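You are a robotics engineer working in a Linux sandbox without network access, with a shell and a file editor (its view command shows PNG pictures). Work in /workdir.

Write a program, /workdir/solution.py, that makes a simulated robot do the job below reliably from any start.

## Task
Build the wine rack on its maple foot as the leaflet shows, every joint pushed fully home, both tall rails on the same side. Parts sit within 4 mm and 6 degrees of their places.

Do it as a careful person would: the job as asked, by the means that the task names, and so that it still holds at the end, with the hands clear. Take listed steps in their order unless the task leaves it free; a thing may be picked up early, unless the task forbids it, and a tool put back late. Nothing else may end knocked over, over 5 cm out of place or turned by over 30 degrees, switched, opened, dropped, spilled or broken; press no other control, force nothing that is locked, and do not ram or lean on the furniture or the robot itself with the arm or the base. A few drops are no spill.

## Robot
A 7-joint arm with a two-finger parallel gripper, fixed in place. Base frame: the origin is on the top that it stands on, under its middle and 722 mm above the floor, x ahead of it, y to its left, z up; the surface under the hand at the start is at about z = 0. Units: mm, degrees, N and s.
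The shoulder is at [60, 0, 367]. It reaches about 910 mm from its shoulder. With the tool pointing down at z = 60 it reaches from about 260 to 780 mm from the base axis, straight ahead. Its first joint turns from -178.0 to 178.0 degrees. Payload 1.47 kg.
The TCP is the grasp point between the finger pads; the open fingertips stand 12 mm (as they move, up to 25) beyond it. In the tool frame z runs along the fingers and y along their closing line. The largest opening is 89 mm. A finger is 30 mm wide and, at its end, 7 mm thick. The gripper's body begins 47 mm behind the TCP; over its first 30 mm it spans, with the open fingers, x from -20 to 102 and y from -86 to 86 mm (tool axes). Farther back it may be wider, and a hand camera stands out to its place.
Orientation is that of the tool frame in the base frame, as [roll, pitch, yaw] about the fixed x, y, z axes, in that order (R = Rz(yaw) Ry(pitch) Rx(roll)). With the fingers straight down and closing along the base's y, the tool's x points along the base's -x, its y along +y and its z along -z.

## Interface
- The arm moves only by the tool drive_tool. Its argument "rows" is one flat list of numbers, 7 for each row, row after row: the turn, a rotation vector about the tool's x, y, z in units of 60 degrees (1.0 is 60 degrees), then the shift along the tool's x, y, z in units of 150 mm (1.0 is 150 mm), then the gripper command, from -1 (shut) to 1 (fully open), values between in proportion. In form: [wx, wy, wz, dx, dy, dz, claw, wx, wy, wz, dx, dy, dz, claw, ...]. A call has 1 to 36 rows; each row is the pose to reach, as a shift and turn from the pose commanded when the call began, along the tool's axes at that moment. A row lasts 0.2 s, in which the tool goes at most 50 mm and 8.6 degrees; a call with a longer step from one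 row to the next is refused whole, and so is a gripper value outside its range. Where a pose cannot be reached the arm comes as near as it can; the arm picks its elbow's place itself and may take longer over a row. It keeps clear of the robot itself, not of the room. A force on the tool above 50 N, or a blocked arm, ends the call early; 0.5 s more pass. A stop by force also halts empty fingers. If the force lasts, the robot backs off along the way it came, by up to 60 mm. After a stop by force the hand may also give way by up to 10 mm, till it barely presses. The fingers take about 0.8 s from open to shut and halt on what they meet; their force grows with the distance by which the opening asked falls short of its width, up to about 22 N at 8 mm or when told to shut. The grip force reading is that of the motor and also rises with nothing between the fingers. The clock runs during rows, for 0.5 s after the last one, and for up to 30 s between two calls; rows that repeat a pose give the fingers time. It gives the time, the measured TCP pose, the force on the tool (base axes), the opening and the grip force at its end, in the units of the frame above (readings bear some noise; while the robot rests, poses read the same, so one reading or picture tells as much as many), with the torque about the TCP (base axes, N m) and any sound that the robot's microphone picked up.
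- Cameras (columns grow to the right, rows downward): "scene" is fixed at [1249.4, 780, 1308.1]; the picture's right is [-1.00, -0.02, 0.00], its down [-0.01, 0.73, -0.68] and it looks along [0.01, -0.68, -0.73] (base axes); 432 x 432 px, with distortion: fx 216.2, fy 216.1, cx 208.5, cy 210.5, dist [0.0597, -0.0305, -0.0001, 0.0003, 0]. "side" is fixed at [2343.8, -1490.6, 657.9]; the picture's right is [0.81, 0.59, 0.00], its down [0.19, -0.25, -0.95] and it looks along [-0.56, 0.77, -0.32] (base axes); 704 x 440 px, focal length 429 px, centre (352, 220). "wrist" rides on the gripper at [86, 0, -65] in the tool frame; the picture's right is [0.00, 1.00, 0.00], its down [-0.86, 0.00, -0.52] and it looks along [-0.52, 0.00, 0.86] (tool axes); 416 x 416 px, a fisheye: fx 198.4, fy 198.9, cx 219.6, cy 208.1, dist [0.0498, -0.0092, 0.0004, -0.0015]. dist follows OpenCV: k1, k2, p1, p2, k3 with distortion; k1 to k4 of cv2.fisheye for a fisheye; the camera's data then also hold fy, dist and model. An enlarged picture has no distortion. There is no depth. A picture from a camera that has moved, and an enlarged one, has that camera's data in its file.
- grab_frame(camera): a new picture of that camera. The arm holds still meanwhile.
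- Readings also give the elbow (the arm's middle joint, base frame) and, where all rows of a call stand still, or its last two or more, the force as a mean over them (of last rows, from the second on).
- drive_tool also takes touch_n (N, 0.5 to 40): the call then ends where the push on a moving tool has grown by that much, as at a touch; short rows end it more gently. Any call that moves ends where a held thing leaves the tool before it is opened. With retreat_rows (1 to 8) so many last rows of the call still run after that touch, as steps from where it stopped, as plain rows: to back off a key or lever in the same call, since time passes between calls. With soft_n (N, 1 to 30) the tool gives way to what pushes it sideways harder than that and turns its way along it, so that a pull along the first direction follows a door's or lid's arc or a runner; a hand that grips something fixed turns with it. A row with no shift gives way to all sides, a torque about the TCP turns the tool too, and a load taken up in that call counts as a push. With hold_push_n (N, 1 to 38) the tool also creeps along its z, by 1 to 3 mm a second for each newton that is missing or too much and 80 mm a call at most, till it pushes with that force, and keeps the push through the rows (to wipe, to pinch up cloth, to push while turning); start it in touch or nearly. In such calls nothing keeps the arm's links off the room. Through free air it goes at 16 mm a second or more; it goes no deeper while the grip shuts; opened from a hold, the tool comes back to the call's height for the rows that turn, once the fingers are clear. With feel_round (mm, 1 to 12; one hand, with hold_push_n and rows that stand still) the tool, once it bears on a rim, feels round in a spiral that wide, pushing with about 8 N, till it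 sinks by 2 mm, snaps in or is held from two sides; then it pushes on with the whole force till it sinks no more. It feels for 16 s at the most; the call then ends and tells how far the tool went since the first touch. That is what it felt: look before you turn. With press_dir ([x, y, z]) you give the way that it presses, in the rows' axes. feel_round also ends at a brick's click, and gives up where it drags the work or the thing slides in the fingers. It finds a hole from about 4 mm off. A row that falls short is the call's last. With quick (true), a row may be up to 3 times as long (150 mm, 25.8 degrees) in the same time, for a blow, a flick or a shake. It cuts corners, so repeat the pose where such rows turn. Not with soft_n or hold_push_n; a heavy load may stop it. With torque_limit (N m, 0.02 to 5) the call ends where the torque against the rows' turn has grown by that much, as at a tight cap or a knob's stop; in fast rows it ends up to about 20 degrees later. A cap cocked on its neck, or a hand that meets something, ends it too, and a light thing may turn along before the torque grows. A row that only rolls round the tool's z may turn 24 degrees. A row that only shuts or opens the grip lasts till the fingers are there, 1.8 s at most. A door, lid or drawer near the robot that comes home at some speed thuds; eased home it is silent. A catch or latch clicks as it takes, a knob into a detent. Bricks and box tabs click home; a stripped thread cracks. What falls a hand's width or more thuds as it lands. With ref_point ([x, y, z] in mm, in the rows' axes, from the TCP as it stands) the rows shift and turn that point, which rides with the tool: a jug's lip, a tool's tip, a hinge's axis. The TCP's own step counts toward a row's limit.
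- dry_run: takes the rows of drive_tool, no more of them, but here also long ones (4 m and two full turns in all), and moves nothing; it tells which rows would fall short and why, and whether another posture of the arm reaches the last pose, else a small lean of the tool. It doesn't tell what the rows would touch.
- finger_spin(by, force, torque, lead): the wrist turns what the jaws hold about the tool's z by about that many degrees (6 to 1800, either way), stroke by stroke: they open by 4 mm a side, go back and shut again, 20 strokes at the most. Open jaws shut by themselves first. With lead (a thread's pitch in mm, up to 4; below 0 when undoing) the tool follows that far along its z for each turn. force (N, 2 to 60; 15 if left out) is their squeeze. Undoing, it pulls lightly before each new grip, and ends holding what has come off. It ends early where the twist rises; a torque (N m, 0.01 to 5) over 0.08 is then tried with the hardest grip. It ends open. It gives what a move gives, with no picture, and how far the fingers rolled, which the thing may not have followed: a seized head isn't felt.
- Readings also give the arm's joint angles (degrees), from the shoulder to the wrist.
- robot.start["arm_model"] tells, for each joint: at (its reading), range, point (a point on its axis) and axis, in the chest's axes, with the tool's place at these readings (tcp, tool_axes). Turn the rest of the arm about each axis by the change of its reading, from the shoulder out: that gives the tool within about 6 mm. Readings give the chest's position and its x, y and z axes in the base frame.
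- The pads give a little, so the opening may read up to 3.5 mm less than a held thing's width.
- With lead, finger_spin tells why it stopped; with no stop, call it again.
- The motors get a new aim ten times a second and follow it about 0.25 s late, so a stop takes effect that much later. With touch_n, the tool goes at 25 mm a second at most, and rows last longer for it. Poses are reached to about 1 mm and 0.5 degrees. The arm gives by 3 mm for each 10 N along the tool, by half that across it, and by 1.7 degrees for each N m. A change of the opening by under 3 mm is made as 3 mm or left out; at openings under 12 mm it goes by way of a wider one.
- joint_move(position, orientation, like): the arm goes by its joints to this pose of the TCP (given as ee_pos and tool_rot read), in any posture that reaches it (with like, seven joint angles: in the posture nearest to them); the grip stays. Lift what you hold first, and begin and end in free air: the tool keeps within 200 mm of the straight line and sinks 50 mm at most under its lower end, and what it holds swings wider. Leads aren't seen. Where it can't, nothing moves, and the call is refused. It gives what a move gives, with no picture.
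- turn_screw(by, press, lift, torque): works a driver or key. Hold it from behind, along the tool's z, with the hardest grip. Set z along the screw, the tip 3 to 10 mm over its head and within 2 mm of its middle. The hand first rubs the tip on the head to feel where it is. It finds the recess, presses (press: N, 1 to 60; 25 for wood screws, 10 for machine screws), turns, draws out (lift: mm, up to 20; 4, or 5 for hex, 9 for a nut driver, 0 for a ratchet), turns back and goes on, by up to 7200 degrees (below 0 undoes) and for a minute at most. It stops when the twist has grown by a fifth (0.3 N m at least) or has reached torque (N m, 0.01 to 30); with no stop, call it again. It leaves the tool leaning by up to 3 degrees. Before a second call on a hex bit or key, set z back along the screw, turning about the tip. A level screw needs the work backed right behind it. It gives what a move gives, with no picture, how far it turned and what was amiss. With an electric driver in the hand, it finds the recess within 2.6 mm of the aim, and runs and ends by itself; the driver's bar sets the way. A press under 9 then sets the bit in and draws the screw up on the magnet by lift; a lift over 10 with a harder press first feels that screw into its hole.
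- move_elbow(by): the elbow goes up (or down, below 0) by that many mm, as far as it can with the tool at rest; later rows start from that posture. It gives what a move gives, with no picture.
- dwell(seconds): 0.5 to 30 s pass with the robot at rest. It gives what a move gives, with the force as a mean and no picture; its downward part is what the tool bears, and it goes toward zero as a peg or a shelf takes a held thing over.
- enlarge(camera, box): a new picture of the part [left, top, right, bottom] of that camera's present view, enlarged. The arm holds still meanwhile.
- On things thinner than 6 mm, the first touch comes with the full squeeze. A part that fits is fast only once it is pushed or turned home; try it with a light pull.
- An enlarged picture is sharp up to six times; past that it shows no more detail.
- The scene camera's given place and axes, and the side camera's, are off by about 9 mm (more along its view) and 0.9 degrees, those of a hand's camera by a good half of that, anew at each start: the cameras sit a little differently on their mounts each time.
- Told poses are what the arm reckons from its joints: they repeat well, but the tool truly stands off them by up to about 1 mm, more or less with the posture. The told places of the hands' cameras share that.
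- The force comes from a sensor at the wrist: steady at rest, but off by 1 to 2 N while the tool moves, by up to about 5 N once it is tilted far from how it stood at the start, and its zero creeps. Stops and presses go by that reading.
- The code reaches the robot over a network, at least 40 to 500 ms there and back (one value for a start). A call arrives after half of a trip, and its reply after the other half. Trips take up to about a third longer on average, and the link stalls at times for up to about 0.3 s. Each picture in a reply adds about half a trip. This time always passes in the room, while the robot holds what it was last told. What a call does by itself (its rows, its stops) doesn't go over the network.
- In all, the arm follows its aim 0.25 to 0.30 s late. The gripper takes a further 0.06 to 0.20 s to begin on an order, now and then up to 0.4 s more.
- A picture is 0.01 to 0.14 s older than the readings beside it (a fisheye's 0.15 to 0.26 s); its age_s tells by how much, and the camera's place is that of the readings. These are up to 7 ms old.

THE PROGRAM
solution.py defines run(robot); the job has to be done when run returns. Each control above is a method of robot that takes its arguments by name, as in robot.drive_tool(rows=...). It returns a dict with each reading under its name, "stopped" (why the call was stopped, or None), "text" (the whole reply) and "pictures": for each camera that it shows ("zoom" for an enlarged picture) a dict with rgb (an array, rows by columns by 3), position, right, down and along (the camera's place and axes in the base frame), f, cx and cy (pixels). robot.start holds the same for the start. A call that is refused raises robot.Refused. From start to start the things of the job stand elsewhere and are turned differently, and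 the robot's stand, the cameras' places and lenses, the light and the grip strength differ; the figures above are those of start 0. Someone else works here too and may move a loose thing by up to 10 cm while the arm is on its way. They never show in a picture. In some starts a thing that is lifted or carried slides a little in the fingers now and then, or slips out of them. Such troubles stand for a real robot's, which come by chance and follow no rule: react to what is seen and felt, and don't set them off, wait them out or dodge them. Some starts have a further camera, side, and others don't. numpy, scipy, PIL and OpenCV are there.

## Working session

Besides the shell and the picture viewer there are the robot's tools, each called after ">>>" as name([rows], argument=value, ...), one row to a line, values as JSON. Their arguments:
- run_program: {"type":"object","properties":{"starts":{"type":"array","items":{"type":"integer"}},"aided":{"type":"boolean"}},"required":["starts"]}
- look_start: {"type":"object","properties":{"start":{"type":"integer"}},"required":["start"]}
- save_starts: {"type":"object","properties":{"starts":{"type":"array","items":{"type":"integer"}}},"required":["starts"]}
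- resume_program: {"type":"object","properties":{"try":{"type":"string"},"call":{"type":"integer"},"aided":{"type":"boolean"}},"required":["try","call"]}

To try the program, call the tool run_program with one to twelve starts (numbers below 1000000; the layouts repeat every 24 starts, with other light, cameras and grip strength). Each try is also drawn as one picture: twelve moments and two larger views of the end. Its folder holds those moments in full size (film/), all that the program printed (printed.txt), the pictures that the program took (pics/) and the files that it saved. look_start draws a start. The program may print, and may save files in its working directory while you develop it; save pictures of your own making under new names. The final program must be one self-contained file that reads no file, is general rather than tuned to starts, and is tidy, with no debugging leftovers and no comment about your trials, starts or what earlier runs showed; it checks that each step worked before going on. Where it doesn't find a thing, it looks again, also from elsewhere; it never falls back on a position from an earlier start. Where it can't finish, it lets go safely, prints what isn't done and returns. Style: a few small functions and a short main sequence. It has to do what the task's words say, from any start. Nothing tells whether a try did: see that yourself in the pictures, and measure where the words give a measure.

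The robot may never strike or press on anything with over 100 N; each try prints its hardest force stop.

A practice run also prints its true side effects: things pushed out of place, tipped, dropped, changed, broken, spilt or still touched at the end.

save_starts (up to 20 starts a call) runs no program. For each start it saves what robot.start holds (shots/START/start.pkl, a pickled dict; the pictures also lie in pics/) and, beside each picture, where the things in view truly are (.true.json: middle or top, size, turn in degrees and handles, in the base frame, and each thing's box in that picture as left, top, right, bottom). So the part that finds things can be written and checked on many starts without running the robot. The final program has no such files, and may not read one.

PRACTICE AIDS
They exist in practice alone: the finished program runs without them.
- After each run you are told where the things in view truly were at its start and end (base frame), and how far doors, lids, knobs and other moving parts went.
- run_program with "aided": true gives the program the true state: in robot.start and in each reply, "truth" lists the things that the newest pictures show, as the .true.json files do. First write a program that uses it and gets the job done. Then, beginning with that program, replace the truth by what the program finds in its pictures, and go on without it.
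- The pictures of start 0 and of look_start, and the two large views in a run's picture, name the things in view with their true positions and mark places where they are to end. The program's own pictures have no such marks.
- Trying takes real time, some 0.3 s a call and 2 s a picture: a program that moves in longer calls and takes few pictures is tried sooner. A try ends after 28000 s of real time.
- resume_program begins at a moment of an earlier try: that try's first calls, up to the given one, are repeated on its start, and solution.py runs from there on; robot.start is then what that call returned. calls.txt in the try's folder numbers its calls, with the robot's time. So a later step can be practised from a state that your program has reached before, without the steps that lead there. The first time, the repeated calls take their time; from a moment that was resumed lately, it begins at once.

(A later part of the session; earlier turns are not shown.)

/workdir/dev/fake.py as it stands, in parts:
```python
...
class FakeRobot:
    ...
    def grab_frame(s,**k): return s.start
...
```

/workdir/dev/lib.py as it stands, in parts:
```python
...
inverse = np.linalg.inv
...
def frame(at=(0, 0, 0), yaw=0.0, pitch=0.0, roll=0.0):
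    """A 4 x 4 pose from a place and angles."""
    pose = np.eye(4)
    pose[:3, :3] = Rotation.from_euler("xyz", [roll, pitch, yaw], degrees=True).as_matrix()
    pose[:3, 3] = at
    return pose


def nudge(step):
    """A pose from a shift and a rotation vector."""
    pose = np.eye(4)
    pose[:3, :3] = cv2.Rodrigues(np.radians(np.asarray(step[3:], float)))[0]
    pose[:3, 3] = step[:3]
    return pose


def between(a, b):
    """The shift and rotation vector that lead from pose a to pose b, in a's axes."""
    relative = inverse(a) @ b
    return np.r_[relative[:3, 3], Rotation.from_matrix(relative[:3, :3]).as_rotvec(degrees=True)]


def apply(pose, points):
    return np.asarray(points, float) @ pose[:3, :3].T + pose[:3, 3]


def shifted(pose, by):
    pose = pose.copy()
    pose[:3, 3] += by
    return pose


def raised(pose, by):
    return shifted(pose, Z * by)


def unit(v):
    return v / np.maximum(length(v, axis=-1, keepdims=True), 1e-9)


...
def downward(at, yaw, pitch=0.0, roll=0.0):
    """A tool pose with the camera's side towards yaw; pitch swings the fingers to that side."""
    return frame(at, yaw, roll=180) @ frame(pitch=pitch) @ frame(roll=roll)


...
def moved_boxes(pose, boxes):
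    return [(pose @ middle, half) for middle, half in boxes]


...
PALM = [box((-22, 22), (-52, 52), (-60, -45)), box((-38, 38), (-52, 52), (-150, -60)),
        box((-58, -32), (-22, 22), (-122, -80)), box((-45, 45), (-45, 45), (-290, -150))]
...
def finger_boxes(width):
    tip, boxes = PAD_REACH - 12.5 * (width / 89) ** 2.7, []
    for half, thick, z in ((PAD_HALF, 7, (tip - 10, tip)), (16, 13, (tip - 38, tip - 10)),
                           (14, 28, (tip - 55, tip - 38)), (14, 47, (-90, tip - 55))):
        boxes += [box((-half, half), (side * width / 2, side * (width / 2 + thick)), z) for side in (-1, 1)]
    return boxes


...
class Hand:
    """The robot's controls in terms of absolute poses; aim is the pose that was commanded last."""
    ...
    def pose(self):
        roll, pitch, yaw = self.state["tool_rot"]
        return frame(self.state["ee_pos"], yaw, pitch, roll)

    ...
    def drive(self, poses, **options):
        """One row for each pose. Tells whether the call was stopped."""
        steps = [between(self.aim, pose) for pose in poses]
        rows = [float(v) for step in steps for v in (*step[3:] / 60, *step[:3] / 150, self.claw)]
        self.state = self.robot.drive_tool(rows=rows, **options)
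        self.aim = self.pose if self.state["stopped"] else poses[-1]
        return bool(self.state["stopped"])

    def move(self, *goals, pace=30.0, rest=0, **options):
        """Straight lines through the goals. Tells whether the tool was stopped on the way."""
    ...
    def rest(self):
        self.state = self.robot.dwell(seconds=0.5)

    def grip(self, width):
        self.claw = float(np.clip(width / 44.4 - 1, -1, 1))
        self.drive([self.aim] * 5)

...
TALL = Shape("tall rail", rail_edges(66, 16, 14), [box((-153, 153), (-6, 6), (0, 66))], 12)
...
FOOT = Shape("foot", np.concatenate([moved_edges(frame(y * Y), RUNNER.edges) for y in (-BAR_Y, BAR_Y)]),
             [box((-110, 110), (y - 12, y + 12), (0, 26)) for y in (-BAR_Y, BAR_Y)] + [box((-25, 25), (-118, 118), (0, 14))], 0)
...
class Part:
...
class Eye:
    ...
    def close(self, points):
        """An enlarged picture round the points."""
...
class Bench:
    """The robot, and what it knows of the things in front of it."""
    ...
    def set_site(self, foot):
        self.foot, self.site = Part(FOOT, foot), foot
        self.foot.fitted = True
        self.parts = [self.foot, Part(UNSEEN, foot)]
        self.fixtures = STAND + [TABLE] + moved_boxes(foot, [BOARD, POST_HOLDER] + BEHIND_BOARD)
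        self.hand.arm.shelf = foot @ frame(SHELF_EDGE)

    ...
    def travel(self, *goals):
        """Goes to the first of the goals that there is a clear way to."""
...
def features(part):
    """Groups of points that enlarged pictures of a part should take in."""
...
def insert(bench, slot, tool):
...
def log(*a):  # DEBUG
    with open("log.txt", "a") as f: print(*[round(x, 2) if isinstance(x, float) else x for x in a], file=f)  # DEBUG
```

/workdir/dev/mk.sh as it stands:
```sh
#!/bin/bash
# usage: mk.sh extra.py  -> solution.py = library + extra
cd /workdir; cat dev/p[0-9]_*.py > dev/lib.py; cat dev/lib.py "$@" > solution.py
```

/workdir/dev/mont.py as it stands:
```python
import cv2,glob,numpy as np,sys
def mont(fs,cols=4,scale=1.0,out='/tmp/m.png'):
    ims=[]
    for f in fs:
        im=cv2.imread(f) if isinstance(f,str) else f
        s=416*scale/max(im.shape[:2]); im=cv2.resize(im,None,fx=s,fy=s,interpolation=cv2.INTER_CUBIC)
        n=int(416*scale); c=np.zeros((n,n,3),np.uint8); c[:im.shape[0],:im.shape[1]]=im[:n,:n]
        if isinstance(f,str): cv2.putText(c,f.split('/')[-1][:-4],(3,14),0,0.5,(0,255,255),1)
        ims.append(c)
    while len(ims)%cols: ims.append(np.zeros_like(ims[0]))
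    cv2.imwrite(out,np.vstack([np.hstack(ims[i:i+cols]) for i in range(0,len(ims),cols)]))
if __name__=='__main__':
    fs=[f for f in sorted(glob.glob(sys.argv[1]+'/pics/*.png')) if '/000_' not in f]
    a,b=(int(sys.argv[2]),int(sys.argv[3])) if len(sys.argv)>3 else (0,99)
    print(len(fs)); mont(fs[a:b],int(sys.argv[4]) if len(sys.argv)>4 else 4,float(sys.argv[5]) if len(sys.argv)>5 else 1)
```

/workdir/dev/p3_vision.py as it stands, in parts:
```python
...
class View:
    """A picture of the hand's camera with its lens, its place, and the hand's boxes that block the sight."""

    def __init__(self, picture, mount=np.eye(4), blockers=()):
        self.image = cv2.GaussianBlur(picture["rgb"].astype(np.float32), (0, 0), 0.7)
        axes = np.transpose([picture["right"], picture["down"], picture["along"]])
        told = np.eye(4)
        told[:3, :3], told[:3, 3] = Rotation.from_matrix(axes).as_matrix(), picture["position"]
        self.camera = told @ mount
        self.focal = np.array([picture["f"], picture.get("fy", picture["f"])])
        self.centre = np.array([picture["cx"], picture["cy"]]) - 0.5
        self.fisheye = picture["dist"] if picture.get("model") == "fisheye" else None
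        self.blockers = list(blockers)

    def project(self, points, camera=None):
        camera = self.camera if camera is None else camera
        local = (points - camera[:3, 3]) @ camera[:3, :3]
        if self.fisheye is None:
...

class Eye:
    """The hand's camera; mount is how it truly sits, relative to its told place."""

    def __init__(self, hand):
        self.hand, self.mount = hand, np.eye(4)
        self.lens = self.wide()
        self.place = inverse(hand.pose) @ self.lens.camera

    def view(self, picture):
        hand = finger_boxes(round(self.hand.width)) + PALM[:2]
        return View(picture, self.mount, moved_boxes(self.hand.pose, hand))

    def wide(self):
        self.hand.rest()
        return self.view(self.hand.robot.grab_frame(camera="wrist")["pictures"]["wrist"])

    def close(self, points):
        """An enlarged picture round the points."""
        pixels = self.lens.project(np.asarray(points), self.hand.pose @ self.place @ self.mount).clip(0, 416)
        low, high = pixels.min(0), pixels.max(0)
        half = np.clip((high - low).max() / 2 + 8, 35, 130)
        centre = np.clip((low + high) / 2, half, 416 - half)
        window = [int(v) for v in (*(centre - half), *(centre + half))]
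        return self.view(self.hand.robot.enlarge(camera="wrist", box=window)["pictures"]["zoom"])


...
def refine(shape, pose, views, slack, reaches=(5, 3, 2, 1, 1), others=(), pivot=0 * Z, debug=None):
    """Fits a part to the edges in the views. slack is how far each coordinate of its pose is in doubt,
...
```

```bash
cd /workdir; cat $(ls -d runs/*/ | tail -1)log.txt
```

```text
touch -125 [ 0.49  0.24  0.   -0.1   0.1   0.3 ] [0.2 0.3 1.2]
[ 0.78 -0.04  0.  ] [-1.4  0.9  4.3] []
[ 0.85 -0.11  0.1 ] [-3.2  1.9  7.2] []
[ 0.85 -0.26  0.2 ] [-4.8  2.1 10.8] []
[ 2.68 -0.4   0.8 ] [-1.9 -0.4 10.5] []
[ 3.04 -1.17  0.9 ] [-3.5  0.4 13.8] []
[ 3.04 -1.46  0.8 ] [-3.9  0.3 16.4] []
[ 3.39 -2.52  0.5 ] [-4.6  0.4 19.4] []
[ 3.46 -3.3   0.5 ] [-5.1  1.1 22.1] []
[ 3.53 -3.79  0.5 ] [-6.2  1.8 25.1] []
[ 3.67 -3.79  0.5 ] [-7.2  2.4 28.1] []
[ 3.6  -4.99  0.3 ] [-7.3  3.1 31.1] []
[ 3.89 -6.41  0.2 ] [-7.5  4.1 34. ] []
touch 125 [ 0.04  0.78 -0.7  -0.1   0.   -0.1 ] [0.5 0.7 0.8]
[ 0.11  0.43 -0.3 ] [0.3 1.2 3.2] []
[ 0.04 -0.07  0.4 ] [-1.1  1.4  7. ] []
[ 0.04 -0.35  0.4 ] [-3.3  1.1 12.1] []
[ 0.04 -0.77  0.4 ] [-5.1  1.  16.6] []
[ 0.04 -1.2   0.3 ] [-5.9  1.5 20.6] []
[-0.18 -1.69  0.1 ] [-7.8  1.7 24.9] []
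[-0.11 -3.04  0.1 ] [-8.6  2.1 28.7] []
[-0.11 -3.74  0.1 ] [-9.2  2.5 33. ] []
```

```bash
cd /workdir; cat > dev/e7.py <<'E'
def run(robot):
    h=Hand(robot); h.claw=-1; at=h.pose
    for a in (0,0.7,-0.7,1.4,-1.4,2.1,-2.1,0):
        low=min(h.pose[2,3],at[2,3])-at[2,3]
        h.drive([at@frame([0,a,-low-0.5])]*2+[at@frame([0,a,-low+3])]*2); log(a,between(at,h.pose),h.force,h.state['moment'])
    h.move(at@frame([0,0,15]),touch_n=8); log(between(at,h.pose),h.force,h.state['moment'])
    for i in range(5):
        h.move(raised(h.aim,-2),rest=2); log(between(at,h.pose)[:3],h.force,[l for l in h.state['text'].split('\n') if 'sound' in l or 'hear' in l or 'click' in l])
E
dev/mk.sh dev/e7.py
```

```text
(no output)
```

>>> resume_program(try="020_start3", call=66)

```text
start 3: the program ran to its end; ended at 117 s after 14 calls; force stops 0; side effects: wr neck0 is still touched; picture: runs/025_start3/film.png
truly, at the start (base frame, mm): tall notched rail middle [679.0, -148.0, 45.0], turned -135.0 degrees; low scalloped rail middle [718.0, -188.0, 35.0], turned -135.0 degrees; notched maple runner middle [588.0, 147.0, 25.0], turned -145.0 degrees; tall notched rail middle [758.0, -228.0, 45.0], turned -135.0 degrees; low scalloped rail middle [798.0, -267.0, 35.0], turned -135.0 degrees; notched maple runner middle [366.0, 164.0, 25.0], turned 135.0 degrees; turned walnut post middle [355.0, 324.0, 89.0], turned 135.0 degrees; red finial middle [474.0, 184.0, 27.0], turned 138.0 degrees; turned walnut post middle [305.0, 274.0, 89.0], turned 135.0 degrees; red finial middle [376.0, 369.0, 27.0], turned 160.0 degrees; turned walnut post middle [256.0, 225.0, 89.0], turned 135.0 degrees; red finial middle [269.0, 53.0, 27.0], turned 178.0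 degrees; turned walnut post middle [206.0, 175.0, 89.0], turned 135.0 degrees; red finial middle [259.0, 155.0, 27.0], turned -8.0 degrees; maple rack foot middle [520.0, -32.0, 25.0], turned 135.0 degrees; wine rack parts board middle [541.0, -11.0, 15.0], turned 135.0 degrees
truly, at the end (base frame, mm): tall notched rail middle [562.0, 12.0, 52.0], turned 135.0 degrees; low scalloped rail middle [719.0, -188.0, 35.0], turned -135.0 degrees; notched maple runner middle [588.0, 147.0, 25.0], turned -145.0 degrees; tall notched rail middle [758.0, -228.0, 45.0], turned -135.0 degrees; low scalloped rail middle [798.0, -267.0, 35.0], turned -135.0 degrees; notched maple runner middle [366.0, 164.0, 25.0], turned 135.0 degrees; turned walnut post middle [355.0, 324.0, 89.0], turned 135.0 degrees; turned walnut post middle [306.0, 274.0, 89.0], turned 135.0 degrees; turned walnut post middle [256.0, 225.0, 89.0], turned 135.0 degrees; turned walnut post middle [207.0, 175.0, 89.0], turned 135.0 degrees; wine rack parts board middle [541.0, -11.0, 15.0], turned 135.0 degrees; maple rack foot middle [520.0, -32.0, 25.0], turned 135.0 degrees; wine rack leaflet middle [284.0, -229.0, 133.0], turned 136.0 degrees
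```

```bash
cd /workdir; cat $(ls -d runs/*/ | tail -1)log.txt
```

```text
0 [ 0.42 -0.28  0.1   0.1  -0.    0.1 ] [-1.1  0.8  2.3] [-0.13, -0.01, -0.11]
0.7 [ 0.63  0.92 -0.1   0.1  -0.1   0.1 ] [-1.4  0.5  2.8] [-0.1, 0.1, -0.03]
-0.7 [ 0.43 -0.42 -0.2  -0.   -0.1   0.1 ] [-2.4 -0.8  3. ] [0.07, 0.18, 0.05]
1.4 [ 0.14  1.27 -0.1   0.2  -0.1   0.1 ] [-1.6  1.5  1.8] [-0.01, 0.01, -0.02]
-1.4 [ 1.42 -0.98 -0.3   0.1  -0.1   0.1 ] [ 0.1 -1.5  2.6] [0.03, 0.23, 0.03]
2.1 [-0.15  2.12 -0.1   0.1  -0.2  -0.  ] [-2.3  1.4  2.8] [-0.03, 0.11, 0.0]
-2.1 [ 0.57 -1.98 -0.    0.1  -0.1   0.1 ] [-1.5  0.2  2.6] [-0.03, 0.12, 0.02]
0 [ 0.64 -0.21  0.    0.1  -0.1   0.1 ] [-1.6  0.4  2.9] [-0.05, 0.1, 0.02]
[ 0.35 -0.07  0.4   0.1  -0.1  -0.  ] [-0.5  0.7  0.4] [-0.21, -0.08, -0.07]
[ 0.49 -0.07  0.4 ] [-1.3  0.4  3.1] []
[ 0.42 -0.14  0.5 ] [-2.9  0.2  7.2] []
[ 0.49 -0.21  0.5 ] [-5.8  0.6 12.1] []
[ 0.56 -0.42  0.7 ] [-7.9  0.4 16.5] []
[ 0.71 -0.56  0.7 ] [-9.6  0.3 20.9] []
```

```bash
cd /workdir; cat > dev/e7.py <<'E'
def run(robot):
    b=Bench(robot); h=b.hand; h.claw=-1
    b.set_site(frame([520.15,-31.88,12],45.07)); b.parts=[b.foot]; b.eye.mount=nudge([-3.76,1.64,-0.08,0.09,-0.17,0.18])
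    h.grip(30); h.move(raised(h.aim,90)); h.grip(89)
    rail=Part(TALL,b.site@frame([60,0,8],90)); b.parts.append(rail)
    for y,x,yaw,pitch,d in ((-130,66,0,10,190),(-130,54,180,10,190),(-130,66,0,-30,190),(-130,54,180,-30,190),(130,66,0,10,190),(130,54,180,10,190)):
        t=apply(b.site,[x,y,24])
        pose=downward([0,0,0],45+yaw+(0 if yaw==0 else -0),pitch); pose=shifted(pose,t-apply(pose,b.eye.place[:3,3]+d*unit(np.array([-0.45,0,1]))))
        if yaw: 
            pose=downward([0,0,0],45,0); pose=shifted(pose,t+b.site[:3,0]*(-40 if pitch>0 else -70)+Z*170-apply(pose,b.eye.place[:3,3]))
        try: b.travel(pose)
        except Trouble as e: log(e); continue
        h.rest(); v=b.eye.close(t+np.array([[10,10,10],[-10,-10,-10]]))
E
dev/mk.sh dev/e7.py
```

```text
(no output)
```

>>> resume_program(try="020_start3", call=66)

```text
start 3: the program ran to its end; ended at 119 s after 17 calls; force stops 0; side effects: none; picture: runs/026_start3/film.png
truly, at the start (base frame, mm): tall notched rail middle [679.0, -148.0, 45.0], turned -135.0 degrees; low scalloped rail middle [718.0, -188.0, 35.0], turned -135.0 degrees; notched maple runner middle [588.0, 147.0, 25.0], turned -145.0 degrees; tall notched rail middle [758.0, -228.0, 45.0], turned -135.0 degrees; low scalloped rail middle [798.0, -267.0, 35.0], turned -135.0 degrees; notched maple runner middle [366.0, 164.0, 25.0], turned 135.0 degrees; turned walnut post middle [355.0, 324.0, 89.0], turned 135.0 degrees; red finial middle [474.0, 184.0, 27.0], turned 138.0 degrees; turned walnut post middle [305.0, 274.0, 89.0], turned 135.0 degrees; red finial middle [376.0, 369.0, 27.0], turned 160.0 degrees; turned walnut post middle [256.0, 225.0, 89.0], turned 135.0 degrees; red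 finial middle [269.0, 53.0, 27.0], turned 178.0 degrees; turned walnut post middle [206.0, 175.0, 89.0], turned 135.0 degrees; red finial middle [259.0, 155.0, 27.0], turned -8.0 degrees; maple rack foot middle [520.0, -32.0, 25.0], turned 135.0 degrees; wine rack parts board middle [541.0, -11.0, 15.0], turned 135.0 degrees
truly, at the end (base frame, mm): tall notched rail middle [562.0, 12.0, 53.0], turned 135.0 degrees; low scalloped rail middle [718.0, -188.0, 35.0], turned -135.0 degrees; notched maple runner middle [588.0, 147.0, 25.0], turned -145.0 degrees; tall notched rail middle [758.0, -228.0, 45.0], turned -135.0 degrees; low scalloped rail middle [798.0, -267.0, 35.0], turned -135.0 degrees; notched maple runner middle [366.0, 164.0, 25.0], turned 135.0 degrees; turned walnut post middle [355.0, 324.0, 89.0], turned 135.0 degrees; red finial middle [474.0, 184.0, 27.0], turned 138.0 degrees; turned walnut post middle [305.0, 274.0, 89.0], turned 135.0 degrees; red finial middle [376.0, 369.0, 27.0], turned 160.0 degrees; turned walnut post middle [256.0, 225.0, 89.0], turned 135.0 degrees; red finial middle [269.0, 53.0, 27.0], turned 178.0 degrees; turned walnut post middle [206.0, 175.0, 89.0], turned 135.0 degrees; red finial middle [259.0, 155.0, 27.0], turned -8.0 degrees; maple rack foot middle [520.0, -32.0, 25.0], turned 135.0 degrees; wine rack parts board middle [541.0, -11.0, 15.0], turned 135.0 degrees
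```

```bash
cd /workdir; r=$(ls -d runs/*/ | tail -1); cat ${r}log.txt; python3 - <<E
import sys,glob; sys.path.insert(0,'dev')
from mont import mont
import cv2,numpy as np
mont([ (255*(cv2.imread(f)/255.)**0.6).astype(np.uint8) for f in sorted(glob.glob('${r}pics/*zoom.png'))[-6:]],3,1.3)
E
```

```text
there is no clear way
there is no clear way
```

View /tmp/m.png

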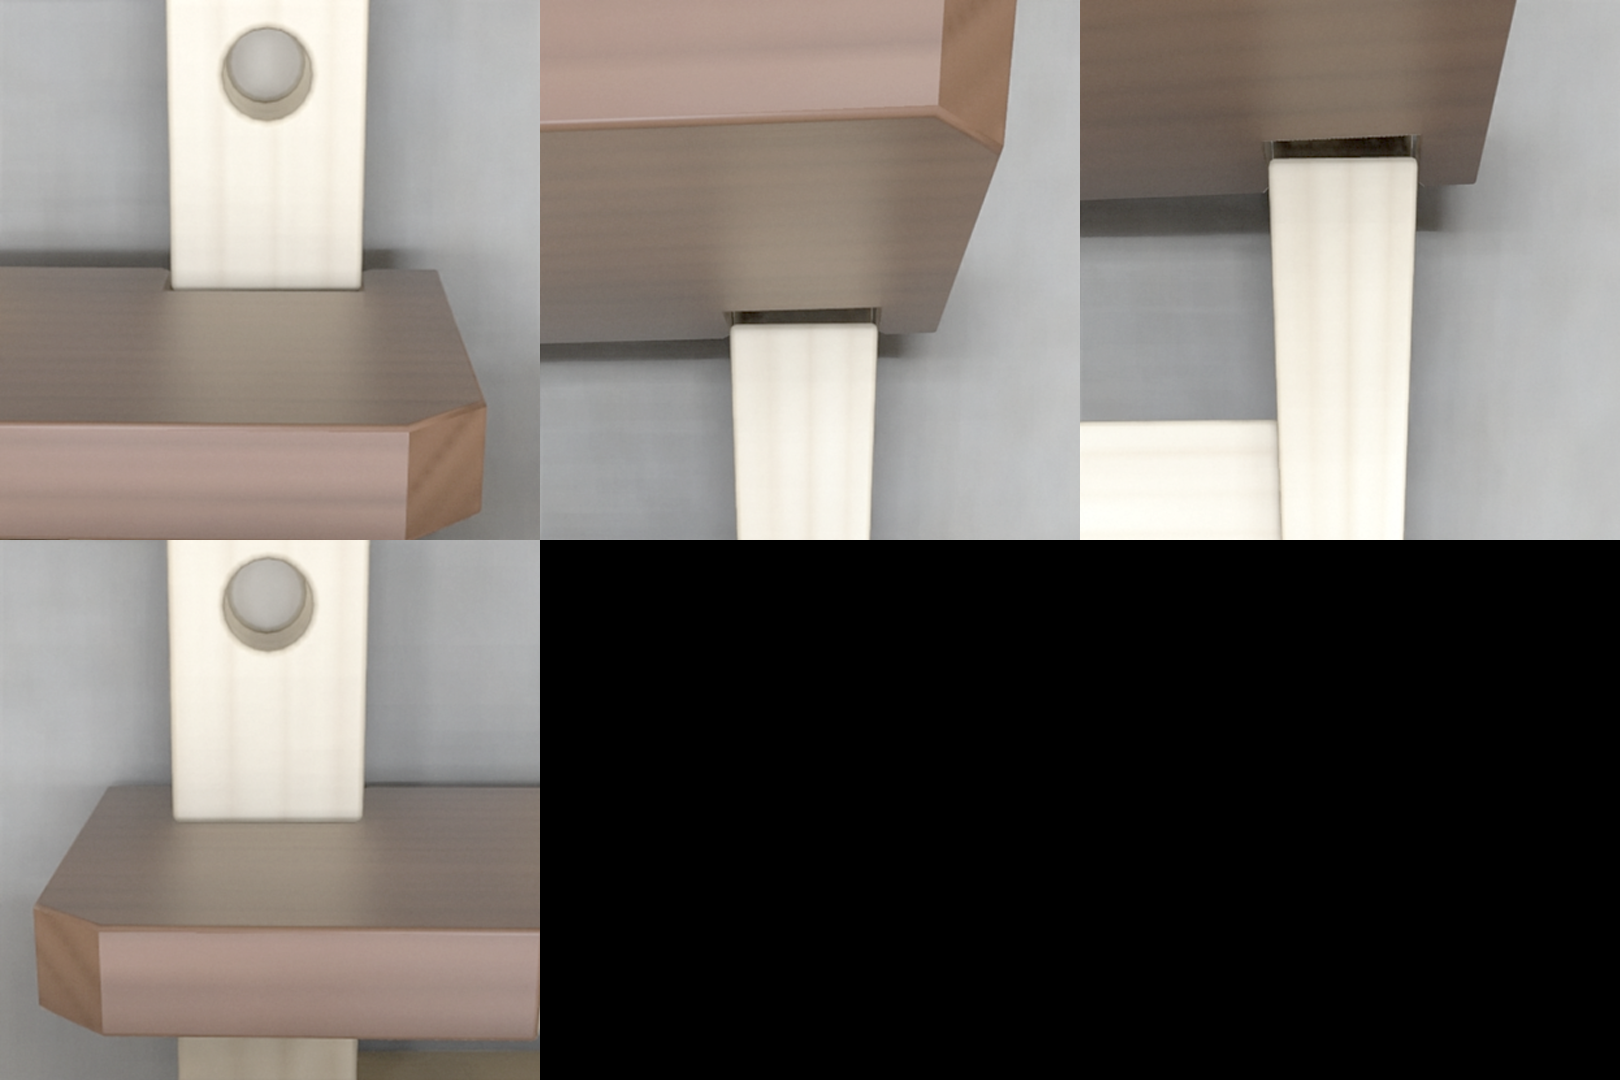

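```bash
cd /workdir; python3 - <<'E'
s=open('/workdir/dev/p3_vision.py').read()
s=s.replace('''    """A picture of the hand's camera with its lens, its place, and the hand's boxes that block the sight."""

    def __init__(self, picture, mount=np.eye(4), blockers=()):
        self.image = cv2.GaussianBlur(picture["rgb"].astype(np.float32), (0, 0), 0.7)
        axes = np.transpose([picture["right"], picture["down"], picture["along"]])
        told = np.eye(4)
        told[:3, :3], told[:3, 3] = Rotation.from_matrix(axes).as_matrix(), picture["position"]
        self.camera = told @ mount
''','''    """A picture with its lens, the camera's pose, and the boxes that block its sight."""

    def __init__(self, picture, camera, blockers):
        self.image = cv2.GaussianBlur(picture["rgb"].astype(np.float32), (0, 0), 0.7)
        self.camera, self.blockers = camera, blockers
''').replace("        self.blockers = list(blockers)\n","")
i=s.index('class Eye'); j=s.index('    def wide(self)')
s=s[:i]+'''def told_pose(picture):
    pose = frame(picture["position"])
    pose[:3, :3] = Rotation.from_matrix(np.transpose([picture["right"], picture["down"], picture["along"]])).as_matrix()
    return pose


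class Eye:
    """The hand's camera; mount is how it truly sits, relative to its told place on the tool."""

    def __init__(self, hand):
        self.hand, self.mount = hand, np.eye(4)
        picture = hand.robot.start["pictures"]["wrist"]
        self.place = inverse(hand.pose) @ told_pose(picture)
        self.lens = self.view(picture)

    def view(self, picture):
        tool, camera = self.hand.pose, told_pose(picture)
        camera[:3, 3] = apply(tool, self.place[:3, 3])  # rigid with the tool's place, whatever the posture
        return View(picture, camera @ self.mount, moved_boxes(tool, finger_boxes(round(self.hand.width)) + PALM[:2]))

'''+s[j:]
open('/workdir/dev/p3_vision.py','w').write(s)
E
cat > dev/e7.py <<'E'
def run(robot):
    import pickle
    robot.start['pictures']=robot.grab_frame(camera='wrist')['pictures']
    b=Bench(robot); h=b.hand; h.claw=-1; b.eye.place[:3,3]=[85.6,-1.35,-63.7]
    b.set_site(frame([520.15,-31.88,12],45.07)); b.parts=[b.foot]; b.eye.mount=nudge([-3.76,1.64,-0.08,0.09,-0.17,0.18])
    rail=Part(TALL,b.site@frame([60,0,8],90,2.6)); b.parts.append(rail); store=[]
    def both(name):
        h.rest(); vs=[b.eye.close(p) for p in features(rail)+features(b.foot)]+[b.eye.wide()]
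        f,sf=refine(FOOT,b.site,vs[:4],[3,3,3,.3,.3,1],others=rail.boxes)
        for roll in (0.01,1):
            r,sr=refine(TALL,rail.pose,vs[:4],[3,3,3,roll,1,1],pivot=Z*60)
            log(name,roll,between(b.site,f),sf,sr,'ends',apply(inverse(f)@r,[[-130,0,13],[130,0,13]]).ravel(),'top',apply(inverse(f)@r,[[-130,0,66],[130,0,66]])[:,0],between(f@frame(yaw=90),r)[3:])
        store.append([v.__dict__ for v in vs])
    both('held')
    h.grip(30); both('open'); h.move(raised(h.aim,50)); both('up50'); h.move(raised(h.aim,40)); h.grip(89); both('up90')
    for dx in (60,-60):
        at=h.aim; h.move(shifted(at,b.site[:3,0]*dx)); both(dx); h.move(at)
    pickle.dump(store,open('v.pkl','wb'))
E
dev/mk.sh dev/e7.py
```

```text
(no output)
```

>>> resume_program(try="020_start3", call=66)

```text
start 3: the program ran to its end; ended at 138 s after 51 calls; force stops 0; side effects: none; picture: runs/027_start3/film.png
truly, at the start (base frame, mm): tall notched rail middle [679.0, -148.0, 45.0], turned -135.0 degrees; low scalloped rail middle [718.0, -188.0, 35.0], turned -135.0 degrees; notched maple runner middle [588.0, 147.0, 25.0], turned -145.0 degrees; tall notched rail middle [758.0, -228.0, 45.0], turned -135.0 degrees; low scalloped rail middle [798.0, -267.0, 35.0], turned -135.0 degrees; notched maple runner middle [366.0, 164.0, 25.0], turned 135.0 degrees; turned walnut post middle [355.0, 324.0, 89.0], turned 135.0 degrees; red finial middle [474.0, 184.0, 27.0], turned 138.0 degrees; turned walnut post middle [305.0, 274.0, 89.0], turned 135.0 degrees; red finial middle [376.0, 369.0, 27.0], turned 160.0 degrees; turned walnut post middle [256.0, 225.0, 89.0], turned 135.0 degrees; red finial middle [269.0, 53.0, 27.0], turned 178.0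 degrees; turned walnut post middle [206.0, 175.0, 89.0], turned 135.0 degrees; red finial middle [259.0, 155.0, 27.0], turned -8.0 degrees; maple rack foot middle [520.0, -32.0, 25.0], turned 135.0 degrees; wine rack parts board middle [541.0, -11.0, 15.0], turned 135.0 degrees
truly, at the end (base frame, mm): tall notched rail middle [562.0, 12.0, 53.0], turned 135.0 degrees; low scalloped rail middle [718.0, -188.0, 35.0], turned -135.0 degrees; notched maple runner middle [588.0, 147.0, 25.0], turned -145.0 degrees; tall notched rail middle [758.0, -228.0, 45.0], turned -135.0 degrees; low scalloped rail middle [798.0, -267.0, 35.0], turned -135.0 degrees; notched maple runner middle [366.0, 164.0, 25.0], turned 135.0 degrees; turned walnut post middle [355.0, 324.0, 89.0], turned 135.0 degrees; red finial middle [474.0, 184.0, 27.0], turned 138.0 degrees; turned walnut post middle [305.0, 274.0, 89.0], turned 135.0 degrees; red finial middle [376.0, 369.0, 27.0], turned 160.0 degrees; turned walnut post middle [256.0, 225.0, 89.0], turned 135.0 degrees; red finial middle [269.0, 53.0, 27.0], turned 178.0 degrees; turned walnut post middle [206.0, 175.0, 89.0], turned 135.0 degrees; red finial middle [259.0, 155.0, 27.0], turned -8.0 degrees; maple rack foot middle [520.0, -32.0, 25.0], turned 135.0 degrees; wine rack parts board middle [541.0, -11.0, 15.0], turned 135.0 degrees
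```

```bash
cd /workdir; cat $(ls -d runs/*/ | tail -1)log.txt
```

```text
held 0.01 [ 1.41  1.81  0.42  0.14 -0.02  0.01] 0.96 0.94 ends [  60.46 -130.24   27.38   60.35  129.57   17.42] top [60.48 60.36] [0.02 2.2  0.03]
held 1 [ 1.41  1.81  0.42  0.14 -0.02  0.01] 0.96 0.94 ends [  60.69 -130.24   27.37   60.6   129.57   17.43] top [60.46 60.36] [-0.25  2.19  0.03]
open 0.01 [ 1.75  1.91 -0.08  0.29  0.09 -0.01] 0.9 0.97 ends [  60.48 -130.14   27.06   59.73  129.65   16.79] top [60.4  59.65] [-0.08  2.26  0.17]
open 1 [ 1.75  1.91 -0.08  0.29  0.09 -0.01] 0.9 0.97 ends [  60.78 -130.14   27.04   60.03  129.66   16.79] top [60.37 59.62] [-0.45  2.26  0.17]
up50 0.01 [ 1.46  1.78 -0.17  0.29  0.   -0.01] 0.94 0.97 ends [  60.68 -130.38   28.23   59.71  129.36   16.69] top [60.68 59.71] [0.   2.54 0.21]
up50 1 [ 1.46  1.78 -0.17  0.29  0.   -0.01] 0.94 0.97 ends [  60.87 -130.38   28.23   59.91  129.37   16.7 ] top [60.67 59.71] [-0.21  2.54  0.22]
up90 0.01 [ 1.38  1.84 -0.18  0.21  0.01  0.04] 0.96 0.95 ends [  60.82 -129.71   26.97   60.12  130.08   16.53] top [60.81 60.12] [-0.    2.3   0.15]
up90 1 [ 1.38  1.84 -0.18  0.21  0.01  0.04] 0.96 0.95 ends [  60.93 -129.71   26.97   60.23  130.08   16.53] top [60.81 60.11] [-0.13  2.3   0.16]
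60 0.01 [ 1.41  2.06 -0.05  0.14 -0.03  0.04] 0.95 0.86 ends [  60.25 -129.61   26.45   59.84  130.19   16.38] top [60.27 59.86] [0.03 2.22 0.09]
60 1 [ 1.41  2.06 -0.05  0.14 -0.03  0.04] 0.95 0.87 ends [  60.22 -129.62   26.47   59.82  130.18   16.4 ] top [60.28 59.88] [0.07 2.22 0.09]
-60 0.01 [ 1.13  2.25 -0.17  0.12 -0.04  0.02] 0.98 0.9 ends [  61.18 -129.44   26.07   60.35  130.38   16.38] top [61.22 60.38] [0.04 2.14 0.18]
-60 1 [ 1.13  2.25 -0.17  0.12 -0.04  0.02] 0.98 0.92 ends [  61.41 -129.67   26.51   60.53  130.14   16.62] top [61.01 60.13] [-0.43  2.18  0.2 ]
```

```bash
cd /workdir; ls; ls dev runs; wc -l dev/p*.py; cat dev/mk.sh; cat dev/p0_geometry.py dev/p1_robot.py
```

```text
dev
pics
runs
shots
solution.py
start0
dev:
base.py
cam.py
dbg.py
e1.py
e2.py
e3.py
e4.py
e5.py
e6.py
e7.py
fake.py
lib.py
mk.sh
mont.py
mount2.npy
old
p0_geometry.py
p1_robot.py
p2_shapes.py
p3_vision.py
p4_bench.py
p5_survey.py
p6_handling.py
p7_work.py
p9_debug.py
s1.py
s2.py
s3.py
s4.py
s5.py
s6.py
t1.py
t2.py
t3.py
t4.py
t5.py
t6.py
t7.py
t8.py
t9.py
t_ik.py

runs:
002_start1
004_start0
005_start0
006_start0
007_start0
008_start2
009_start2
010_start2
011_start2
012_start2
013_start2
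014_start0
014_start1
014_start2
015_start2
016_start19
016_start5
017_start0
017_start1
017_start13
017_start17
017_start19
017_start21
017_start4
017_start8
018_start0
018_start1
018_start19
018_start8
019_start3
020_start3
021_start3
022_start3
023_start3
024_start3
025_start3
026_start3
027_start3
  108 dev/p0_geometry.py
  138 dev/p1_robot.py
  118 dev/p2_shapes.py
  191 dev/p3_vision.py
  160 dev/p4_bench.py
   70 dev/p5_survey.py
  107 dev/p6_handling.py
  127 dev/p7_work.py
    3 dev/p9_debug.py
 1022 total
#!/bin/bash
# usage: mk.sh extra.py  -> solution.py = library + extra
cd /workdir; cat dev/p[0-9]_*.py > dev/lib.py; cat dev/lib.py "$@" > solution.py
"""Builds the wine rack: lower rails, posts, runners, upper rails, finials. Units: mm, degrees, N."""
from functools import lru_cache
from itertools import product

import cv2
import numpy as np
from scipy.optimize import least_squares
from scipy.spatial.transform import Rotation

X, Y, Z = np.eye(3)
inverse = np.linalg.inv
length = np.linalg.norm


# ---------------------------------------------------------------- geometry

def frame(at=(0, 0, 0), yaw=0.0, pitch=0.0, roll=0.0):
    """A 4 x 4 pose from a place and angles."""
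    pose = np.eye(4)
    pose[:3, :3] = Rotation.from_euler("xyz", [roll, pitch, yaw], degrees=True).as_matrix()
    pose[:3, 3] = at
    return pose


def nudge(step):
    """A pose from a shift and a rotation vector."""
    pose = np.eye(4)
    pose[:3, :3] = cv2.Rodrigues(np.radians(np.asarray(step[3:], float)))[0]
    pose[:3, 3] = step[:3]
    return pose


def between(a, b):
    """The shift and rotation vector that lead from pose a to pose b, in a's axes."""
    relative = inverse(a) @ b
    return np.r_[relative[:3, 3], Rotation.from_matrix(relative[:3, :3]).as_rotvec(degrees=True)]


def apply(pose, points):
    return np.asarray(points, float) @ pose[:3, :3].T + pose[:3, 3]


def shifted(pose, by):
    pose = pose.copy()
    pose[:3, 3] += by
    return pose


def raised(pose, by):
    return shifted(pose, Z * by)


def unit(v):
    return v / np.maximum(length(v, axis=-1, keepdims=True), 1e-9)


def heading(v):
    return np.degrees(np.arctan2(v[1], v[0]))


def wrap(angle):
    return (angle + 180) % 360 - 180


def downward(at, yaw, pitch=0.0, roll=0.0):
    """A tool pose with the camera's side towards yaw; pitch swings the fingers to that side."""
    return frame(at, yaw, roll=180) @ frame(pitch=pitch) @ frame(roll=roll)


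def box(x, y, z):
    """A box from its spans, as the pose of its middle and its half sizes."""
    spans = np.array([x, y, z], float)
    return frame(spans.mean(1)), np.ptp(spans, axis=1) / 2


def around(at, half):
    return frame(at), np.full(3, float(half))


def moved_boxes(pose, boxes):
    return [(pose @ middle, half) for middle, half in boxes]


def skin(boxes, gap):
    """Points spread over the faces of boxes."""
    points = []
    for middle, half in boxes:
        grid = np.stack(np.meshgrid(*[np.linspace(-h, h, int(2 * h / gap) + 2) for h in half]), -1).reshape(-1, 3)
        points.append(apply(middle, grid[np.isclose(np.abs(grid), half).any(1)]))
    return np.concatenate(points)


def clearance(points, boxes):
    """The least distance from the points to the boxes."""
    gaps = [np.maximum(np.abs((points - middle[:3, 3]) @ middle[:3, :3]) - half, 0) for middle, half in boxes]
    return min((np.sqrt(np.einsum("ij,ij->i", gap, gap).min()) for gap in gaps), default=np.inf)


def hidden(eye, points, boxes):
    """Which of the points have a box between them and the eye."""
    behind = np.zeros(points.shape[:-1], bool)
    for middle, half in boxes:
        origin, rays = (eye - middle[:3, 3]) @ middle[:3, :3], (points - eye) @ middle[:3, :3] + 1e-9
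        near, far = (-np.sign(rays) * half - origin) / rays, (np.sign(rays) * half - origin) / rays
        behind |= np.maximum(near.max(-1), 0) < np.minimum(far.min(-1), 0.995)
    return behind


# ---------------------------------------------------------------- the robot

PAD_REACH, PAD_HALF = 24.5, 15.0
STAND = [box((-140, 152), (-150, 210), (60, 100)), box((-10, 130), (-70, 70), (100, 430))]
PALM = [box((-22, 22), (-52, 52), (-60, -45)), box((-38, 38), (-52, 52), (-150, -60)),
        box((-58, -32), (-22, 22), (-122, -80)), box((-45, 45), (-45, 45), (-290, -150))]
CAMERA_MOUNT = [box((72, 108), (-15, 15), (-100, -55)), box((38, 90), (-15, 15), (-135, -95))]


@lru_cache(maxsize=None)
def finger_boxes(width):
    tip, boxes = PAD_REACH - 12.5 * (width / 89) ** 2.7, []
    for half, thick, z in ((PAD_HALF, 7, (tip - 10, tip)), (16, 13, (tip - 38, tip - 10)),
                           (14, 28, (tip - 55, tip - 38)), (14, 47, (-90, tip - 55))):
        boxes += [box((-half, half), (side * width / 2, side * (width / 2 + thick)), z) for side in (-1, 1)]
    return boxes


@lru_cache(maxsize=None)
def finger_skin(width):
    return skin(finger_boxes(width), 8)


BODY_SKIN = skin(PALM + CAMERA_MOUNT, 14)


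class Arm:
    """Kinematics. Postures keep the elbow ahead of the shoulder or low, away from what is behind the robot."""

    def __init__(self, start):
        model = start["arm_model"]
        chest, tool = np.eye(4), np.eye(4)
        chest[:3, :3], chest[:3, 3] = np.transpose(start["chest axes"]), start["chest position"]
        tool[:3, :3], tool[:3, 3] = Rotation.from_matrix(np.transpose(model["tool_axes"])).as_matrix(), model["tcp"]
        self.zero, self.tool = np.array(model["at"]), chest @ tool
        self.points, self.axes = apply(chest, model["point"]), unit(np.array(model["axis"]) @ chest[:3, :3].T)
        self.low, self.high = np.array(model["range"]).T + [[6], [-6]]
        self.low[[1, 3, 5]] = -2, 34, 15  # short of leaning back, a stretched elbow and a straight wrist
        self.shoulder, self.shelf = self.points[1], frame([0, 0, 700])

    def chain(self, joints):
        """Each joint's point and axis, and the tool's pose."""
        pose, points, axes = np.eye(4), [], []
        for point, axis, angle in zip(self.points, self.axes, joints - self.zero):
            points.append(apply(pose, point))
            axes.append(pose[:3, :3] @ axis)
            link = nudge([0, 0, 0, *axis * angle])
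            link[:3, 3] = point - link[:3, :3] @ point
            pose = pose @ link
        return np.array(points), np.array(axes), pose @ self.tool

    def posture(self, pose):
        """Joint angles for a pose with the third joint at zero, or None."""
        bearing = heading(apply(pose, [0, 0, -230]) - self.shoulder)
        twist = np.clip(wrap(bearing - heading(pose[:3, 1]) - 90), -150, 150)
        joints = np.array([bearing, 25, 0, 110, 0, 60, twist])
        for _ in range(30):
            points, axes, tool = self.chain(joints)
            miss = np.r_[pose[:3, 3] - tool[:3, 3], 200 * cv2.Rodrigues(pose[:3, :3] @ tool[:3, :3].T)[0].ravel()]
            if length(miss) < 0.3:
                return joints if self.elbow_room(joints) > 50 else None
            slopes = np.radians(np.c_[np.cross(axes, tool[:3, 3] - points), 200 * axes]) * (np.arange(7) != 2)[:, None]
            step = np.linalg.solve(slopes @ slopes.T + 0.01 * np.eye(7), slopes @ miss)
            joints = np.clip(joints + step * min(1, 25 / np.abs(step).max()), self.low, self.high)
        return None

    def elbow_room(self, joints):
        """How far the elbow and the root of the forearm are ahead of the shelf's lower front edge, or under it."""
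        points, axes, _ = self.chain(joints)
        root = points[4] + axes[4] * ((points[3] - points[4]) @ axes[4] + 40)
        ahead, _, above = apply(inverse(self.shelf), [points[3] - 90 * axes[3], points[3] + 45 * axes[3], root]).T
        return np.hypot(np.maximum(ahead, 0), np.minimum(above, 0)).min()


class Hand:
    """The robot's controls in terms of absolute poses; aim is the pose that was commanded last."""

    def __init__(self, robot):
        self.robot, self.state, self.arm = robot, robot.start, Arm(robot.start)
        self.aim, self.claw = self.pose, 1.0

    @property
    def pose(self):
        roll, pitch, yaw = self.state["tool_rot"]
        return frame(self.state["ee_pos"], yaw, pitch, roll)

    @property
    def joints(self):
        return np.array(self.state["joint angles"])

    @property
    def width(self):
        return self.state["grip_width"]

    @property
    def force(self):
        return np.array(self.state["ft_force"])

    def drive(self, poses, **options):
        """One row for each pose. Tells whether the call was stopped."""
        steps = [between(self.aim, pose) for pose in poses]
        rows = [float(v) for step in steps for v in (*step[3:] / 60, *step[:3] / 150, self.claw)]
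        self.state = self.robot.drive_tool(rows=rows, **options)
        self.aim = self.pose if self.state["stopped"] else poses[-1]
        return bool(self.state["stopped"])

    def move(self, *goals, pace=30.0, rest=0, **options):
        """Straight lines through the goals. Tells whether the tool was stopped on the way."""
        poses = [self.aim]
        for goal in goals:
            start, step = poses[-1], between(poses[-1], goal)
            count = int(np.ceil(max(length(step[:3]) / pace, length(step[3:]) / 6, 1)))
            poses += [start @ nudge(step * i / count) for i in range(1, count + 1)]
        poses = poses[1:] + [poses[-1]] * rest
        return any(self.drive(poses[i:i + 36], **options) for i in range(0, len(poses), 36))

    def rest(self):
        self.state = self.robot.dwell(seconds=0.5)

    def grip(self, width):
        self.claw = float(np.clip(width / 44.4 - 1, -1, 1))
        self.drive([self.aim] * 5)

    def swing(self, goal, joints):
        """A move by the joints. Tells whether it arrived."""
        angles = Rotation.from_matrix(goal[:3, :3]).as_euler("xyz", degrees=True)
        try:
            self.state = self.robot.joint_move(position=goal[:3, 3].tolist(), orientation=angles.tolist(),
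                                               like=joints.tolist())
        except self.robot.Refused:
            return False
        self.aim = self.pose if self.state["stopped"] else goal
        return not self.state["stopped"]

    def take_posture(self, joints):
        return self.swing(self.arm.chain(joints)[2], joints)
```

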